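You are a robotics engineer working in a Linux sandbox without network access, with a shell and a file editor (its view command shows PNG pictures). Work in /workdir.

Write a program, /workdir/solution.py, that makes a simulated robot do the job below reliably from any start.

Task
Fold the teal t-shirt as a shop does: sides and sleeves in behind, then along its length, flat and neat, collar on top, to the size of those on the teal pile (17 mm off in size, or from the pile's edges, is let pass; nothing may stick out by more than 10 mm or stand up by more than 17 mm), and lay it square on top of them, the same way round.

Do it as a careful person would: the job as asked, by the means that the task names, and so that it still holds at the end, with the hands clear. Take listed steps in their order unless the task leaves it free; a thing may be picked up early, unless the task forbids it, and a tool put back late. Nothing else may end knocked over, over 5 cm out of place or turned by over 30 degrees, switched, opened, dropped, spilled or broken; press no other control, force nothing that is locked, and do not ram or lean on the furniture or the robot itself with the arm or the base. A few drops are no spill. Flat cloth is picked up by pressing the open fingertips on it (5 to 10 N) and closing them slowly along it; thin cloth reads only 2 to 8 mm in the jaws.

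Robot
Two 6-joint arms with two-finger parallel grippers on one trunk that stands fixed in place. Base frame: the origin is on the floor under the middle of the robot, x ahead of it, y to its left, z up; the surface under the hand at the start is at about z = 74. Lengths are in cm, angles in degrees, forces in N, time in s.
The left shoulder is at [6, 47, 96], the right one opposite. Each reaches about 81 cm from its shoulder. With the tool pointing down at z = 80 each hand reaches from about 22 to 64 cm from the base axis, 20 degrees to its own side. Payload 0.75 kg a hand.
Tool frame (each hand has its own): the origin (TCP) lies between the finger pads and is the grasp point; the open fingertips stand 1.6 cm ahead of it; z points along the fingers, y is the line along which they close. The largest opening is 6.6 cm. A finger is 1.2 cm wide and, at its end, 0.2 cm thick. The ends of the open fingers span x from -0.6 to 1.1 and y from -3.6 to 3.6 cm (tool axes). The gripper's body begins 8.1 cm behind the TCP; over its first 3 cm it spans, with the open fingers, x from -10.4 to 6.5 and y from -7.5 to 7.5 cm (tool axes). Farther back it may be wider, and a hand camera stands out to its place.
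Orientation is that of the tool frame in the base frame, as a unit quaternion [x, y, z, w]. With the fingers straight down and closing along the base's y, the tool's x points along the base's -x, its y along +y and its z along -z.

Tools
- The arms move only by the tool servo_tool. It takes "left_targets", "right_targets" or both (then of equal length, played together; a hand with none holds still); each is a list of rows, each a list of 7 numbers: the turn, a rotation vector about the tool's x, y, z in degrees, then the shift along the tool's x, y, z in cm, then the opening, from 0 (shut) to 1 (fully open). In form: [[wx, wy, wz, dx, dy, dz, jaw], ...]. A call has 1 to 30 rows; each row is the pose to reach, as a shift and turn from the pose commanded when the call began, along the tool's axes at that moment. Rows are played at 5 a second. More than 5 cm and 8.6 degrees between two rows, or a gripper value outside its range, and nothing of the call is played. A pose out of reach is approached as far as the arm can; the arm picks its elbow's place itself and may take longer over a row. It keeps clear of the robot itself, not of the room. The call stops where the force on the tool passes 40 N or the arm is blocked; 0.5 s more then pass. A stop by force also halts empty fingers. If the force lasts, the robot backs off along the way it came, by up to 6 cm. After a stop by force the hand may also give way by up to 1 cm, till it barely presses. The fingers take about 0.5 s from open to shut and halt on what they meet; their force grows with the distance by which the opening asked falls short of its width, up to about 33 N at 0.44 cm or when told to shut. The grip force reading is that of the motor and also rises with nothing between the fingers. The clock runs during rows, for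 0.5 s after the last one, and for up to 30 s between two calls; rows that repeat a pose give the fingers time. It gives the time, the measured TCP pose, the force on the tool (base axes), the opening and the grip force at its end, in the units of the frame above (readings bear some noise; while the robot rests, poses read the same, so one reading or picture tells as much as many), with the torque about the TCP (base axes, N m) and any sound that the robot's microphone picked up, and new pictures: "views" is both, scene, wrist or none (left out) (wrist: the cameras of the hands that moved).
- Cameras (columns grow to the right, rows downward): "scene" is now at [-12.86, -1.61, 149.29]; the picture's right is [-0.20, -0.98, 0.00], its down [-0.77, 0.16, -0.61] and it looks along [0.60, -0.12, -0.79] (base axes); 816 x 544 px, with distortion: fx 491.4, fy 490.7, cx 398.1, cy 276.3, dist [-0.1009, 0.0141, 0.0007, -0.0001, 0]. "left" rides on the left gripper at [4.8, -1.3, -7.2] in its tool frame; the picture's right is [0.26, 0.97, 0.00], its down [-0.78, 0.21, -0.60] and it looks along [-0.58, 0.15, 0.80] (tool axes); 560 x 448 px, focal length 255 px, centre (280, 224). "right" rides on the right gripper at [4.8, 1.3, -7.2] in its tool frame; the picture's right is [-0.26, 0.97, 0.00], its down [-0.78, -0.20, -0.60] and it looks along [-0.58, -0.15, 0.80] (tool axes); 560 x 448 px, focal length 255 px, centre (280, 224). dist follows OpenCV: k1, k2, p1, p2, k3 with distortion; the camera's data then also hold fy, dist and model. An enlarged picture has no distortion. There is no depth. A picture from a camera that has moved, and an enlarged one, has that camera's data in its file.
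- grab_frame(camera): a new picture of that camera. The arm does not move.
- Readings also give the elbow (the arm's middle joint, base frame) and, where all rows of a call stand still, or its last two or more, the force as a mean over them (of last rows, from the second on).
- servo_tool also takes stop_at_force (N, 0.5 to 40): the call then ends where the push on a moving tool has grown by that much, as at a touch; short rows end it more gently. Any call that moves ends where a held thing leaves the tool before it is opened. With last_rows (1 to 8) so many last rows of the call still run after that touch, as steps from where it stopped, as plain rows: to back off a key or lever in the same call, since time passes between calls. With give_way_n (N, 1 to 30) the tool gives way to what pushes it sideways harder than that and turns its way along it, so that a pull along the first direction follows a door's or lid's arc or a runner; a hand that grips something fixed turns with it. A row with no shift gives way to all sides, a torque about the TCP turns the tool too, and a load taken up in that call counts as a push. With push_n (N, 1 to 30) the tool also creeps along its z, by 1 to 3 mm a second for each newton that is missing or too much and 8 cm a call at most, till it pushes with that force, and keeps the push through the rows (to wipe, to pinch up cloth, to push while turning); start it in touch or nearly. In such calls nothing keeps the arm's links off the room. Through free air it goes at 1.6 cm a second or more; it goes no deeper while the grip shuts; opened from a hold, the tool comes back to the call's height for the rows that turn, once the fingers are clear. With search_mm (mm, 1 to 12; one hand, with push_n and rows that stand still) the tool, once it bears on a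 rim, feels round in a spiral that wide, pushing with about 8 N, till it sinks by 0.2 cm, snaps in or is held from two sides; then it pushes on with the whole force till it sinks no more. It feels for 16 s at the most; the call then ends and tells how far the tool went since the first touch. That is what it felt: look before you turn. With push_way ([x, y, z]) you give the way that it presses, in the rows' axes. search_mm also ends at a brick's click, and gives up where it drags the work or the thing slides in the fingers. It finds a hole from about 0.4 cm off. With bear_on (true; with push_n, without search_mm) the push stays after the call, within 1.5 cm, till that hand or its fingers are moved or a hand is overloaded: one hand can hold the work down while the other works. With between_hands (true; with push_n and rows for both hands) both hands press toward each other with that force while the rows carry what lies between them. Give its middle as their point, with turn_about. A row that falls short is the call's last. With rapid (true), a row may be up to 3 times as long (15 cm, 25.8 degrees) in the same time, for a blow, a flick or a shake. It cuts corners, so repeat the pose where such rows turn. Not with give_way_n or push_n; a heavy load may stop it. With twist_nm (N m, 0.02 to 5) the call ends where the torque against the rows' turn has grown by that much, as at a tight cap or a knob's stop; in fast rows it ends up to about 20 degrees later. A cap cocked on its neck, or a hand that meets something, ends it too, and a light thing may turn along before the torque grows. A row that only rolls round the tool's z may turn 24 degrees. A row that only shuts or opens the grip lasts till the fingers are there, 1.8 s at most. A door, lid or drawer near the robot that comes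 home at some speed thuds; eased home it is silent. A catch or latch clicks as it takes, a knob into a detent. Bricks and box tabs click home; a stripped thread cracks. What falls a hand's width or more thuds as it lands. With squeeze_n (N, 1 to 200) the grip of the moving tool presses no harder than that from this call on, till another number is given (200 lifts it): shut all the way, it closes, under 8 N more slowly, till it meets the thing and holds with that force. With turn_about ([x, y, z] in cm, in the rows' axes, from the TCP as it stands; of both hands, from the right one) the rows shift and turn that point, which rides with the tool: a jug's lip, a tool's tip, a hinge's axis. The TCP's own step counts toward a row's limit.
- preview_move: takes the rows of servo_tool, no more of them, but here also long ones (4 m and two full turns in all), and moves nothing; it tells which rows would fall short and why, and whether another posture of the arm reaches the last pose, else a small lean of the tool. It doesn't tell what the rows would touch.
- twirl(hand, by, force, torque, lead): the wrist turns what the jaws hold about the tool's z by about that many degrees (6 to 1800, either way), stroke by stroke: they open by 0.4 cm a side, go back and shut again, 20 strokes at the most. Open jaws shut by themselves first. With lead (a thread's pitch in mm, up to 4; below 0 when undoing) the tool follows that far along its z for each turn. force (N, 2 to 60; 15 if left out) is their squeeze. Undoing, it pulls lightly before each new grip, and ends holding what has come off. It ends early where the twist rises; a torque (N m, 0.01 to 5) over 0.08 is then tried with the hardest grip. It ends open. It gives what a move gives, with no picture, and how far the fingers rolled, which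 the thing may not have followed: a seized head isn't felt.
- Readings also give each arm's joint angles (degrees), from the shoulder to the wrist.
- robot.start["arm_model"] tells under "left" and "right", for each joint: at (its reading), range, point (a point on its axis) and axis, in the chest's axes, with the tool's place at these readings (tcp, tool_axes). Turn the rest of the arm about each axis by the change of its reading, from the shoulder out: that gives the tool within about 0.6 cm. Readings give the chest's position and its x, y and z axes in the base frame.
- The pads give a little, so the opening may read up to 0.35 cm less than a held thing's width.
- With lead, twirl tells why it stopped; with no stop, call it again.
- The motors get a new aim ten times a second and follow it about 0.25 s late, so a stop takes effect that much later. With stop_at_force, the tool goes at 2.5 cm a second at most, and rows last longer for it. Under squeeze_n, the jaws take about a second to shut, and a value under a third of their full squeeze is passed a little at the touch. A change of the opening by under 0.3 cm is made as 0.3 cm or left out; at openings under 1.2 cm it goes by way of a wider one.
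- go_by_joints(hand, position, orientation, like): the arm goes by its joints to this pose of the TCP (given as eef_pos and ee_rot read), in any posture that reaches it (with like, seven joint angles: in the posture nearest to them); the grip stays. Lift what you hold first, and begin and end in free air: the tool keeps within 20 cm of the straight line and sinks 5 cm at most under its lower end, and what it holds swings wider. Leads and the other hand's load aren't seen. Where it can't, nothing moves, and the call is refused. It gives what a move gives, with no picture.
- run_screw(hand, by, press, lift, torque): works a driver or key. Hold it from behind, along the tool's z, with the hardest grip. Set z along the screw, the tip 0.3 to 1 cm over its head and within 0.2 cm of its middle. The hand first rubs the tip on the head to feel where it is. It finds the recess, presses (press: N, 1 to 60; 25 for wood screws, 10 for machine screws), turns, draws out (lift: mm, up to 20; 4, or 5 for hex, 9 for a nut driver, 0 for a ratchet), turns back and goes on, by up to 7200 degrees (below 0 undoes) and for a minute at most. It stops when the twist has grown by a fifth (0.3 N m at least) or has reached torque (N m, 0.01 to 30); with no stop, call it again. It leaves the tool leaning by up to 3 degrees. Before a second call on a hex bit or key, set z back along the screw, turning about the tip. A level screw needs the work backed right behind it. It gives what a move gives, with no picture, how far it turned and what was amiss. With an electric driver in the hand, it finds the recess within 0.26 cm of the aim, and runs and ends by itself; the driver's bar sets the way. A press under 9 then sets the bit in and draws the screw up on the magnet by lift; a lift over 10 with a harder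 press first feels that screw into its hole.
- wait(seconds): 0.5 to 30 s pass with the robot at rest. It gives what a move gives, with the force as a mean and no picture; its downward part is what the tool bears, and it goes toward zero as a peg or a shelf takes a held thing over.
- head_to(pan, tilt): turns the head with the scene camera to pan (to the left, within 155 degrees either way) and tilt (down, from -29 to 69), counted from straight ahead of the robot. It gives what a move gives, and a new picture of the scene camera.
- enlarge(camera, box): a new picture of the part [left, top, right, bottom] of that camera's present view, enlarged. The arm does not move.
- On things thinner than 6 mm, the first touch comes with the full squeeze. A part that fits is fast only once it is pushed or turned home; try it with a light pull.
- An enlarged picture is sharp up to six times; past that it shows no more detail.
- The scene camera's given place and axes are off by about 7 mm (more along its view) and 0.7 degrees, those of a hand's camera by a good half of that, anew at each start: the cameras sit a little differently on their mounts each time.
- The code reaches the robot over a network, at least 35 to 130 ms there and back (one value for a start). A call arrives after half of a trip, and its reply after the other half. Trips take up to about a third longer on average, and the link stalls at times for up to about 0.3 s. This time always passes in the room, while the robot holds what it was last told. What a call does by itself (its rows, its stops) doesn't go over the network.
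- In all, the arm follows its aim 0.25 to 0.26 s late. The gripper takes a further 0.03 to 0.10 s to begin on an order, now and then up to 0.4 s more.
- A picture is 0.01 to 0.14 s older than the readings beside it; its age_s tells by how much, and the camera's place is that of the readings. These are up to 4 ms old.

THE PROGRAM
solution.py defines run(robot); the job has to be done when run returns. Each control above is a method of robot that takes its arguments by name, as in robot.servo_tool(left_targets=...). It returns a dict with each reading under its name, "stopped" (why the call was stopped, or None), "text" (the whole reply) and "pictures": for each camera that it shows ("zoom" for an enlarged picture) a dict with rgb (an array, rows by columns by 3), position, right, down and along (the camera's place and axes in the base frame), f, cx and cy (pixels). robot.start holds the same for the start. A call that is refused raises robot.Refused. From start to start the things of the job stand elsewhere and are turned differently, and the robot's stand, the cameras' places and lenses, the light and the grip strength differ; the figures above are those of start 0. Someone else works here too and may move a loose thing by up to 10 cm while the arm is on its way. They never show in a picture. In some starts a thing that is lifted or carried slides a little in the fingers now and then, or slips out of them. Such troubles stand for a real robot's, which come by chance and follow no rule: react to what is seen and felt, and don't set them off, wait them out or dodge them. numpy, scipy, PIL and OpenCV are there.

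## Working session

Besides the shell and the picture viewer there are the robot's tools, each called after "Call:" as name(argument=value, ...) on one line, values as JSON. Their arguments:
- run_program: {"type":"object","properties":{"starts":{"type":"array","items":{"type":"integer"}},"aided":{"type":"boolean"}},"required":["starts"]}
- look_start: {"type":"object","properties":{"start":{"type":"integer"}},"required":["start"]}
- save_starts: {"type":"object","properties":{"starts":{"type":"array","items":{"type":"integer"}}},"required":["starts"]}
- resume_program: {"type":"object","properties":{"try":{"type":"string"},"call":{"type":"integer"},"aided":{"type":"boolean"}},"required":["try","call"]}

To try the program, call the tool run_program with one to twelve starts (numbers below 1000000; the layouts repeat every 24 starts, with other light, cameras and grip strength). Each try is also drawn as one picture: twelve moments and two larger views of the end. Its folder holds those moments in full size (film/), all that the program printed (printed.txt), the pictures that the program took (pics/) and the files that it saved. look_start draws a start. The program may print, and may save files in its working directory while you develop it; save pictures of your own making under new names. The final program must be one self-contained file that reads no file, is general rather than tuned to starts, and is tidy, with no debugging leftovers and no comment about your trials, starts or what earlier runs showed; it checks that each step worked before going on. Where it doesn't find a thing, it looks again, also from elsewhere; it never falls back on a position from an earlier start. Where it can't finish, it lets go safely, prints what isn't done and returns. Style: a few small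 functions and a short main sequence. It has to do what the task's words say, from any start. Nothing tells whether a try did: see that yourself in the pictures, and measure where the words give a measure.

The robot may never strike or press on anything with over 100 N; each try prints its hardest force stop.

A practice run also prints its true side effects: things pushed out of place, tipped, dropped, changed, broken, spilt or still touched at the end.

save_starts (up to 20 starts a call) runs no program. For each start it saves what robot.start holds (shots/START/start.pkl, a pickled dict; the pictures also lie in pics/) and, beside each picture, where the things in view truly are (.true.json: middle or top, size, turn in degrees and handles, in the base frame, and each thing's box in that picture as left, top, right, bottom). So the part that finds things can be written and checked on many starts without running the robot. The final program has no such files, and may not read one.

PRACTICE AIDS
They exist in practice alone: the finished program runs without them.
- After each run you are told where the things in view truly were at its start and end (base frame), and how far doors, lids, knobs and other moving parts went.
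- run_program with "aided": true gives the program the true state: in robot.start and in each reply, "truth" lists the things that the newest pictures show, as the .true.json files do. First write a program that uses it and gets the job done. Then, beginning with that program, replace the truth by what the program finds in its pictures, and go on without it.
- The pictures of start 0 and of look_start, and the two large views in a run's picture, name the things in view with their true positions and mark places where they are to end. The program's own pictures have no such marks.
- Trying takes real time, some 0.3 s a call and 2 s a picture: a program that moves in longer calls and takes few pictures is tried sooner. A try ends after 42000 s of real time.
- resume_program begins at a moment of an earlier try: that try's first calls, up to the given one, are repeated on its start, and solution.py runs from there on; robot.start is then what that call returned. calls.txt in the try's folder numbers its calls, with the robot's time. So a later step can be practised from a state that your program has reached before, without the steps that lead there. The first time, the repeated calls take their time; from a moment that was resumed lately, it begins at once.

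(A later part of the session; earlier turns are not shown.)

```bash
cd /workdir && wc -l dev/*.py && cat dev/core.py
```

```text
    59 dev/b3.py
   112 dev/b4.py
   146 dev/b5.py
   183 dev/b6.py
   622 dev/core.py
   452 dev/core_b4.py
   504 dev/core_b5.py
   513 dev/core_b6.py
   621 dev/core_e7.py
    13 dev/dry4.py
    15 dev/dry5.py
    23 dev/dry6.py
    24 dev/drye.py
    37 dev/e1.py
    42 dev/e4.py
    18 dev/e5.py
    39 dev/e7.py
    53 dev/e8.py
    48 dev/fake.py
    26 dev/gridview.py
    24 dev/hooks.py
    22 dev/ik.py
    91 dev/lib0.py
    14 dev/mont.py
  3701 total
import cv2
import numpy as np
from scipy.ndimage import map_coordinates
from scipy.optimize import least_squares
from scipy.spatial.transform import Rotation

TABLE = 74.0
SHOULDER = {"left": np.array([6.0, 47.0, 96.0]), "right": np.array([6.0, -47.0, 96.0])}
PARK = {"left": (24, 64, 112), "right": (24, -64, 112)}
HAND, TIP, JAW, REACH, FAST = 20.0, 1.6, 6.6, 58.5, 9.0
SCALE, FAR, NEAR, LEFT, RIGHT = 10, 92, 18, 66, -70
UP = np.array([0.0, 0.0, 1.0])


def log(*a):
    pass


def dump(*a):
    pass


class Trouble(Exception):
    """A step did not work out."""


# ---------------------------------------------------------------- geometry

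def norm(v):
    return np.linalg.norm(v, axis=-1)


def unit(v):
    return np.asarray(v, float) / (norm(v) + 1e-9)


def way(degrees):
    return np.array([np.cos(np.radians(degrees)), np.sin(np.radians(degrees))])


def angle(v):
    return np.degrees(np.arctan2(v[1], v[0]))


def wrap(degrees, period=360):
    return (degrees + period / 2) % period - period / 2


def at(xy, height):
    return np.array([xy[0], xy[1], TABLE + height])


def turn(axis, degrees):
    return Rotation.from_rotvec(np.asarray(axis, float) * degrees, degrees=True).as_matrix()


def tool(yaw, lean=0.0):
    """Fingers down, closing across the direction yaw and leaning toward it."""
    return turn(UP, yaw) @ turn([0, -1, 0], lean) @ np.diag([-1.0, 1.0, -1.0])


def bearing(hand, p):
    return angle(np.asarray(p)[:2] - SHOULDER[hand][:2])


def within_reach(hand, tip, R):
    """The pose nearest to the one asked for that the arm reaches, by leaning the tool outward."""
    out = tip - SHOULDER[hand]
    far = min(norm(out), REACH + HAND + TIP - 0.3)
    out = unit(out)
    need = np.arccos(np.clip((far ** 2 + (HAND + TIP) ** 2 - REACH ** 2) / (2 * far * (HAND + TIP)), -1, 1))
    excess = np.arccos(np.clip(out @ R[:, 2], -1, 1)) - need
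    if excess > 0:
        R = turn(unit(np.cross(R[:, 2], out)), np.degrees(excess)) @ R
    return SHOULDER[hand] + far * out, R


def leg(hand, start, goal):
    """The poses from one waypoint to the next, as a function of the fraction covered."""
    p, (q, Q) = start[0], within_reach(hand, np.asarray(goal[0], float), goal[1])
    R, Q = turn(UP, -bearing(hand, p)) @ start[1], turn(UP, -bearing(hand, q)) @ Q
    spin = Rotation.from_matrix(R.T @ Q).as_rotvec(degrees=True)

    def pose(t):
        place = p + (q - p) * t
        return *within_reach(hand, place, turn(UP, bearing(hand, place)) @ R @ turn(spin, t)), goal[2]
    return pose


def give(hand, place, force):
    """How far the soft joints yield to a force on the fingertips."""
    out = np.append(place[:2] - SHOULDER[hand][:2], 0)
    axes = np.array([unit(out), np.cross(UP, unit(out)), UP])
    return axes @ force * [1 / 12, out @ out / 18000, out @ out / 40000] @ axes


def tilted(R, toward, degrees):
    """The orientation with the wrist leaning toward a direction, so that the fingers trail."""
    return turn(np.append(way(toward + 90), 0), degrees) @ R


def pinch_pose(hand, xy, out, tilt=0.0, facing=None, least=0):
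    """A reachable orientation that closes nearly along the direction out, and the direction that it gets.

    The fingertips are level but for the tilt, which lowers the one on that side."""
    options = []
    for yaw in bearing(hand, xy) + np.arange(-88, 89, 2):
        closing = out + wrap(yaw + 90 - out, 180)
        for lean in range(least, 46, 2):
            R = tilted(tool(yaw, lean), closing, tilt)
            if norm(at(xy, 0) - (HAND + TIP) * R[:, 2] - SHOULDER[hand]) < REACH - 0.4:
                backward = facing is not None and abs(wrap(closing + facing - yaw)) > 90
                options.append((abs(closing - out) + lean + 4 * max(0, lean - 28), R @ turn(UP, 180 * backward), closing))
                break
    if not options:
        raise Trouble("the cloth is out of reach")
    return min(options, key=lambda o: o[0])[1:]


# -------------------------------------------------------------------- arms

class Arms:
    """Moves the fingertips along waypoints (place, orientation, opening) in the base frame."""

    def __init__(self, robot):
        self.robot, self.reply = robot, robot.start
        self.offset = {h: np.zeros(3) for h in SHOULDER}
        self.aim = {h: (*self.pose(h), float(self.opening(h) > 1.5)) for h in SHOULDER}
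        self.astray, self.closing = set(), {}

    def pose(self, hand):
        R = Rotation.from_quat(self.reply[hand + "_ee_rot"]).as_matrix()
        return self.reply[hand + "_eef_pos"] + TIP * R[:, 2] + self.offset[hand], R

    def place(self, hand):
        return self.aim[hand][0][:2]

    def opening(self, hand):
        return self.reply[hand + "_opening"]

    def holds(self, hand):
        return self.aim[hand][2] == 0 and self.opening(hand) > 0.06

    def sample(self, paths, step):
        """Rows along the waypoints, each as long as the step and the servo allow."""
        rows, ts, most = [self.aim], np.linspace(0, 1, 41), max(7.6, 1.7 * step)
        for goals in zip(*paths.values()):
            legs = {h: leg(h, rows[-1][h], goal) for h, goal in zip(paths, goals)}
            cost = np.max([[max(norm(q - TIP * Q[:, 2] - p + TIP * R[:, 2]) / step,
                                np.degrees(Rotation.from_matrix(R.T @ Q).magnitude()) / most)
                            for (p, R, _), (q, Q, _) in zip(poses, poses[1:])]
                           for poses in ([pose(t) for t in ts] for pose in legs.values())], 0)
            spent = np.append(0, np.cumsum(cost + 1e-9))
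            for t in np.interp(np.linspace(0, spent[-1], int(np.ceil(spent[-1])) + 1)[1:], spent, ts):
                rows.append({h: pose(t) for h, pose in legs.items()})
        return rows[1:]

    def move(self, paths, step=4.4, **options):
        """Plays the paths together; tells whether they ran to their end."""
        rows = self.sample(paths, step)
        for i in range(0, len(rows), 30):
            targets = {}
            for h in paths:
                p, R, _ = self.aim[h]
                targets[h + "_targets"] = [
                    [*Rotation.from_matrix(R.T @ Q).as_rotvec(degrees=True).tolist(),
                     *(R.T @ (q - TIP * Q[:, 2] - p + TIP * R[:, 2])).tolist(), float(jaw)]
                    for q, Q, jaw in (row[h] for row in rows[i:i + 30])]
            self.reply = self.robot.servo_tool(**targets, rapid=step > 4.5, **options)
            self.aim.update(rows[i:i + 30][-1])
            log("move", self, paths)
            if self.reply["stopped"] or "short by" in self.reply["text"]:
                missed = any(norm(self.pose(h)[0] - self.aim[h][0]) > 4 for h in paths)
                self.aim.update({h: (*self.pose(h), self.aim[h][2]) for h in paths})
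                self.astray.update(paths)
                if self.reply["stopped"] or missed:
                    return False
        return True

    def shifted(self, hand, by, jaw=None):
        p, R, now = self.aim[hand]
        return p + by, R, now if jaw is None else jaw

    def settle(self, *hands):
        """Makes up for the distance by which the hands trail their aims."""
        self.move({h: [self.shifted(h, np.clip(self.aim[h][0] - self.pose(h)[0], -1.5, 1.5))] for h in hands})

    def park(self, *hands):
        """Takes the open hands out of the picture, by the joints where the aim is no longer known."""
        home = {h: (np.array(PARK[h], float), tool(bearing(h, PARK[h])), 1) for h in hands}
        rise = {h: (at(self.place(h), max(self.aim[h][0][2] - TABLE, 18)), self.aim[h][1], 1) for h in hands}
        self.move({h: [rise[h], home[h]] for h in hands}, step=FAST)
        for h in self.astray & set(hands):
            p, R, _ = home[h]
            try:
                self.reply = self.robot.go_by_joints(hand=h, position=(p - TIP * R[:, 2] - self.offset[h]).tolist(),
                                                     orientation=Rotation.from_matrix(R).as_quat().tolist())
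            except self.robot.Refused as e:
                log("REFUSED", e)
                continue
            self.aim[h] = home[h]
            self.astray.discard(h)

    def press(self, poses, force=7.0):
        """Sets the fingertips down at each hand's waypoint and presses them on with about that force."""
        self.move({h: [(at(self.place(h), max(self.aim[h][0][2] - TABLE, 14)), self.aim[h][1], jaw),
                       (p + 13 * UP, R, jaw), (p + 8 * UP, R, jaw)] for h, (p, R, jaw) in poses.items()}, step=FAST)
        self.move({h: [(p + height * UP, R, jaw) for height in (4.5, 2.6, 1.8)] for h, (p, R, jaw) in poses.items()})
        soft = {h: give(h, p, UP)[2] for h, (p, _, _) in poses.items()}
        lag = {h: np.clip(self.pose(h)[0] - self.aim[h][0], [-2, -2, -2], [2, 2, 0.9]) for h in poses}
        self.move({h: [(p - lag[h] - force * soft[h] * UP, R, jaw)] for h, (p, R, jaw) in poses.items()}, step=1.8)
        for _ in range(3):
< truncated lines 265-368 >
..."""The head camera, matched to the arms by looking at their fingertips."""

    def __init__(self, robot):
        self.robot, self.error = robot, np.zeros(12)
        self.first = robot.head_to(pan=0, tilt=50)
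        self.scene = self.first["pictures"]["scene"]

    def picture(self, points):
        pixels = project(corrected(self.scene, self.error), points)
        box = np.clip([pixels.min(0), pixels.max(0)], 0, self.scene["rgb"].shape[1::-1]).ravel()
        reply = self.robot.enlarge(camera="scene", box=box.tolist())
        self.reply = reply
        return corrected(reply["pictures"]["zoom"], self.error)

    def from_above(self, x=(22, 88), y=(-62, 62), height=0.3):
        """The table as seen from straight above, SCALE pixels to the centimetre."""
        picture = self.picture([at((a, b), 0) for a in x for b in y])
        xy = to_table(np.stack(np.meshgrid(np.arange((LEFT - RIGHT) * SCALE), np.arange((FAR - NEAR) * SCALE)), -1))
        pixels = project(picture, np.dstack([xy, np.full(xy.shape[:2], TABLE + height)])).astype(np.float32)
        return cv2.remap(picture["rgb"], pixels[..., 0], pixels[..., 1], cv2.INTER_LINEAR)

    def calibrate(self, arms):
        sights = []
        for hand, places in (("left", [(33, 42), (60, 44), (52, 19), (33, 9)]),
                             ("right", [(31, 0), (56, -24), (38, -38)])):
            for xy in places:
                R = tool(angle(np.subtract(xy, self.scene["position"][:2])))
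                arms.move({hand: [(at(xy, 14), R, 1), (at(xy, 9), R, 1), (at(xy, 9), R, 1)]})
                p, R = arms.pose(hand)
                tips = np.array([p + R @ [0.9, side * (arms.opening(hand) / 2 + 0.1), 0] for side in (-1, 1)])
                picture = self.picture([p + [a, b, 0] for a in (-5, 5) for b in (-9, 9)])
                found = find_fingertips(picture, tips)
                if found is not None:
                    sights.append((hand, tips, picture, found))
            arms.park(hand)

        def misfit(e):
            gaps = [(project(corrected(picture, e), tips + (e[6:9] if hand == "left" else e[9:])) - found).ravel()
                    * 90 / picture["f"] / 0.2 for hand, tips, picture, found in sights]
            return np.concatenate(gaps + [e / np.repeat([1.5, 1.5, 0.4, 0.4], 3)])

        if len(sights) < 4:
            raise Trouble("the fingertips cannot be seen")
        self.error = least_squares(misfit, self.error, loss="soft_l1").x
        dump("cal", sights, self.error, misfit(self.error))
        for hand, offset in (("left", self.error[6:9]), ("right", self.error[9:])):
            arms.offset[hand] = offset * [1, 1, 0]
            arms.aim[hand] = arms.shifted(hand, arms.offset[hand])


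def outlines(mask, least=60):
    mask = cv2.morphologyEx(mask.astype(np.uint8), cv2.MORPH_OPEN, np.ones((5, 5)))
    found = cv2.findContours(mask, cv2.RETR_EXTERNAL, cv2.CHAIN_APPROX_NONE)[0]
    return [to_table(c[:, 0]) for c in sorted(found, key=cv2.contourArea, reverse=True)
            if cv2.contourArea(c) > least * SCALE ** 2]


def area(outline):
    return cv2.contourArea(np.float32(outline))


def filled(outline, grow=0.0):
    mask = np.zeros(((FAR - NEAR) * SCALE, (LEFT - RIGHT) * SCALE), np.uint8)
    pixels = [np.int32(np.round(to_map(outline)))]
    cv2.fillPoly(mask, pixels, 1)
    if grow:
        cv2.polylines(mask, pixels, True, 1, int(2 * grow * SCALE))
    return mask > 0


def squareness(outline):
    return area(outline) / np.prod(cv2.minAreaRect(np.float32(outline))[1])


def pieces(mask):
    """The outlines of the teal things, even where two of them touch."""
    parts = outlines(mask, 150)
    if len(parts) == 1:
        mask = filled(parts[0])
        depth = cv2.distanceTransform(mask.astype(np.uint8), cv2.DIST_L2, 5)
        for core in np.arange(1, 9, 0.25):
            cores = outlines(depth > core * SCALE, 2)
            if len(cores) > 1:
                a, b = (cv2.distanceTransform(np.uint8(~filled(c)), cv2.DIST_L2, 5) for c in cores[:2])
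                parts = outlines(mask & (a < b))[:1] + outlines(mask & (a > b))[:1]
                break
    return parts


def inward(outline, point):
    return unit(outline[norm(outline - point) < 4.5].mean(0) - point)


def corner_spot(outline, point, inset=1.9):
    into = inward(outline, point)
    return point + inset * into, angle(into)


# ------------------------------------------------------------------- shirt

HALF = np.array([(0, -1.0), (2.8, -0.7), (5, 0), (6, -1.1), (14, -3.7), (20, -7.2), (25.2, -10.6), (19.8, -19.3),
                 (16.4, -17.7), (16.3, -43.5), (0, -43.5)])
FOLDED = np.array([(0, -1.15), (2.8, -0.75), (4.95, 0), (5.8, -0.9), (8.85, -1.9), (9, -21.8), (0, -21.8)])
WIDTH, LENGTH, PILE = 18.6, 22.4, 4.2


def along(half, step=0.5):
    """Evenly spaced points round a shape given by its right half, and its outward normals there."""
    polygon, points, normals = np.vstack([half, half[-2:0:-1] * [-1, 1]]), [], []
    for a, b in zip(polygon, np.roll(polygon, -1, 0)):
        count = max(1, int(norm(b - a) / step))
        points.extend(a + (b - a) * (np.arange(count)[:, None] + 0.5) / count)
        normals.extend([way(angle(b - a) + 90)] * count)
    return np.array(points), np.array(normals)


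EDGE, NORMALS = along(HALF)
YOKE = (EDGE[:, 1] > -9) & (EDGE[:, 0] > -8) & (EDGE[:, 0] < 14)
SLEEVE = (EDGE[:, 1] > -19.4) & (EDGE[:, 0] > 16.5) & (NORMALS[:, 0] > 0)
CORNER = norm(EDGE - HALF[-2]) < 10


class Frame:
    """Places on a flat thing: across it to the right, and along it toward its collar."""

    def __init__(self, origin, heading):
        self.origin, self.heading = np.array(origin, float), heading
        self.axes = np.array([way(heading - 90), way(heading)])

    def __call__(self, *place):
        return self.origin + np.squeeze(place) @ self.axes

    def local(self, xy):
        return (xy - self.origin) @ self.axes.T


def edge_distance(outline):
    """Distance from the outline, negative inside, as a function of places on the table."""
    mask = np.uint8(filled(outline))
    field = (cv2.distanceTransform(1 - mask, cv2.DIST_L2, 5) - cv2.distanceTransform(mask, cv2.DIST_L2, 5)) / SCALE
    return lambda xy: map_coordinates(field, np.moveaxis(to_map(xy), -1, 0)[::-1], order=1, mode="nearest")


def refit(outline, frame, points, normals):
    """The frame moved so that these points of the shape lie on the outline, and which of them then do."""
    distance = edge_distance(outline)

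    def gaps(frame):
        place, out = frame(points), 0.5 * normals @ frame.axes
        return np.where(distance(place + out) - distance(place - out) > 0.6, distance(place), 9)

    for slack in (2.5, 1.5, 1.0):
        near = points[np.abs(gaps(frame)) < slack]
        if len(near) > 5:
            start = np.array([*frame.origin, frame.heading])
            best = least_squares(lambda v: np.append(distance(Frame(v[:2], v[2])(near)), 0.1 * (v - start)), start,
                                 loss="soft_l1", f_scale=0.3, diff_step=1e-3).x
            frame = Frame(best[:2], best[2])
    return frame, np.abs(gaps(frame)) < 0.9


def match(outline, part, guess, shift, spin):
    """The frame near the guess in which this part of the shirt's edge follows the outline, and the share that does."""
    points, normals, distance = EDGE[part], NORMALS[part], edge_distance(outline)
    anchor = points[norm(points - points.mean(0)).argmin()]
    away = norm(outline[::4] - guess(anchor))
    places, best = outline[::4][away < max(shift, away.min() + 1)], (np.inf,)
    for heading in guess.heading + np.arange(-spin, spin + 1, 3):
        frame = Frame((0, 0), heading)
        cost = sum(np.minimum(abs(distance(places[:, None] + frame(points - depth * normals - anchor)) + depth), 1.2)
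                   for depth in (0, 1.2)).mean(1)
        if cost.min() < best[0]:
            best = cost.min(), Frame(places[cost.argmin()] - frame(anchor), heading)
    frame, on_edge = refit(outline, best[1], points, normals)
    return frame, on_edge.mean()


def seams(view):
    """How much darker than its surroundings each pixel is."""
    grey = np.log(view[..., 1:].mean(2).astype(np.float32) + 5)
    return cv2.GaussianBlur(grey, (0, 0), 4) - cv2.GaussianBlur(grey, (0, 0), 1.2)


def neckline(view, frame):
    """How clearly the deep neckline of the front shows."""
    t = np.linspace(-0.95, 0.95, 40)
    arc, dark = np.stack([6 * np.sin(t), -1.2 - 5.8 * np.cos(t)], -1), seams(view)
    return max(np.median(map_coordinates(dark, to_map(frame(arc + [a, b])).T[::-1], order=1))
               for a in np.arange(-0.8, 0.9, 0.2) for b in np.arange(-1, 1.1, 0.1))


def rim(local, across):
    """How far a shape reaches forward at these places across it."""
    return np.array([max(local[abs(local[:, 0] - u) < 0.3, 1], default=0) for u in across])


def rectangle(outline, heading=None):
    """The middle of a folded shirt, headed as near to the heading as it lies, or else toward its collar's notch."""
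    middle, _, side = cv2.minAreaRect(np.float32(outline))
    if heading is not None:
        return Frame(middle, heading + wrap(side - heading, 90))

    def notch(frame):
        ends = rim(frame.local(outline), np.arange(-7, 7.1, 0.5))
        return min(ends[:9].max(), ends[-9:].max()) - ends[10:19].min()
    return max((Frame(middle, side + 90 * k) for k in range(4)), key=notch)


def top_of_pile(outline, frame, camera):
    """The middle of the pile's top, from the edges behind which the camera sees only the table."""
    points, normals = along(FOLDED, 0.25)
    frame = Frame(frame(0, frame.local(outline)[:, 1].max()), frame.heading)
    away = np.sum((frame(points) - camera[:2]) * (normals @ frame.axes), 1)
    seen = (away > -12) & (points[:, 1] > -20)
    frame, _ = refit(outline, frame, points[seen], normals[seen])
    return Frame(frame(0, -10.9), frame.heading)


# -------------------------------------------------------------------- pile

def pushing_pose(xy, toward, facing):
    """The right hand's waypoint for a push: leaning back, so that the flare of the fingers clears the top."""
    lean = np.clip(3 * (xy[0] - 27) / max(way(toward)[0], 0.1), 0, 22)
    return *within_reach("right", at(xy, 1.6), tilted(tool(toward + facing), toward + 180, lean)), 0.85


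def pushed(middle, heading, push, t, back=0.0):
    """The pile's middle (a complex number) and heading part way through a push, and the place of the fingertips."""
    side, ahead, slip, curve = push
    depth = np.where(side % 180, WIDTH, LENGTH) / 2 + 0.5
    half_way, now = (np.exp(1j * np.radians(heading + side + k * t * ahead * curve)) for k in (0.5, 1))
    middle = middle + t * ahead * (1 - 1j * slip) * half_way
    return middle, heading + t * ahead * curve, middle - now * (depth + back + 1j * (1.6 * curve - depth * slip))


def plan_push(pile, goal, limit):
    """The first of the fewest pushes that bring the pile to the goal, with the fingertips to the right of the limit."""
    pushes = np.array([(side, ahead, slip, curve) for side in (0, 90, 180, 270)
                       for ahead in (1.5, 2.7, 4, 5.5, 7, 9, 11, 14, 18, 23) for slip in (-0.15, 0, 0.15)
                       for curve in (-2.7, -1.4, -0.6, 0, 0.6, 1.4, 2.7) if slip * curve > -0.3]).T
    middle, heading, first = np.array([complex(*pile.origin)]), np.array([pile.heading]), None
    best = norm(pile.origin - goal.origin) + abs(pile.heading - goal.heading) / 3 - 0.3, None
    lowest = min(-38, pile.origin[1] - 1, goal.origin[1] - 1)
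    for count in range(4):
        fine = True
        for t, back in ((0, 3), (0.5, 0), (1, 0)):
            there, turned, tips = pushed(middle[:, None], heading[:, None], pushes, t, back)
            cos, sin = abs(np.cos(np.radians(turned))), abs(np.sin(np.radians(turned)))
            fine &= (abs(tips - complex(*SHOULDER["right"][:2])) < 69.5) & (tips.real > 26) & (tips.imag < limit)
            if t:
                fine &= ((there.real - 11.4 * cos - 9.4 * sin > 23) & (there.imag > lowest)
                         & (there.imag + 11.4 * sin + 9.4 * cos < limit + 4))
        origin, choice = np.nonzero(fine)
        middle, heading, first = there[fine], turned[fine], choice if first is None else first[origin]
        cost = abs(middle - complex(*goal.origin)) + abs(heading - goal.heading) / 3 + 0.9 * count
        order = np.argsort(cost)[:6000]
        cells = np.round(np.c_[middle.real / 3, middle.imag / 3, heading / 12][order])
        keep = order[np.sort(np.unique(cells, axis=0, return_index=True)[1])[:250]]
        if len(keep) and cost[keep[0]] < best[0]:
            best = cost[keep[0]], pushes[:, first[keep[0]]]
        middle, heading, first = middle[keep], heading[keep], first[keep]
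    return best[1]


def push_pile(arms, pile, push):
    """Makes the push with the right hand's open fingers, and tells where the pile should then lie."""
    stages = [pushed(complex(*pile.origin), pile.heading, push, t, back)
              for t, back in ((0, 3), *((t, 0) for t in np.linspace(0, 1, 6)), (1, 2.5))]
    tips = [(np.array([tip.real, tip.imag]), heading + push[0]) for _, heading, tip in stages]
    facing = 180 * (abs(wrap(tips[4][1] - bearing("right", tips[4][0]))) > 90)
    path = [pushing_pose(xy, toward, facing) for xy, toward in tips]
    p, R, jaw = path[0]
    arms.move({"right": [(p + 15 * UP, R, jaw), (p + 6 * UP, R, jaw)]}, step=FAST)
    arms.move({"right": path[:-1]}, step=3)
    arms.move({"right": path[-1:]})
    arms.park("right")
    return Frame((stages[-1][0].real, stages[-1][0].imag), stages[-1][1])


def find_pile(eye, guess, height=PILE):
    """The pile's middle and heading, and its outline, near where it is expected."""
    mask = teal(eye.from_above(height=height / 2))
    for outline in sorted(outlines(mask, 300), key=lambda o: norm(o.mean(0) - guess.origin))[:1]:
        if area(outline) < 700 and squareness(outline) > 0.78:
            return rectangle(outline, guess.heading), outline
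    raise Trouble("the pile cannot be made out")


def slide_pile(arms, eye, pile, goal, slack, limit, height=PILE):
    """Pushes the pile to within the slack of the goal, or as near to it as pushes can."""
    for _ in range(12):
        pile, _ = find_pile(eye, pile, height)
        log("pile", pile.origin, pile.heading)
        off = max(norm(pile.origin - goal.origin), abs(pile.heading - goal.heading) / 3)
        push = plan_push(pile, goal, limit) if off > slack else None
        if push is None:
            break
        pile = push_pile(arms, pile, push)
        log("expect", pile.origin, pile.heading, push)
    if off > slack + 2.5:
        raise Trouble("the pile does not go to its place")
    return pile


def side_hold(out, side, facing, pitch, roll):
    """A hand at the side edge of a strip: fingers pitched down and inward, and rolled as the held end turns over."""
    return tilted(tool(out + facing), out, 90 - pitch) @ turn(UP, -side * roll)
```

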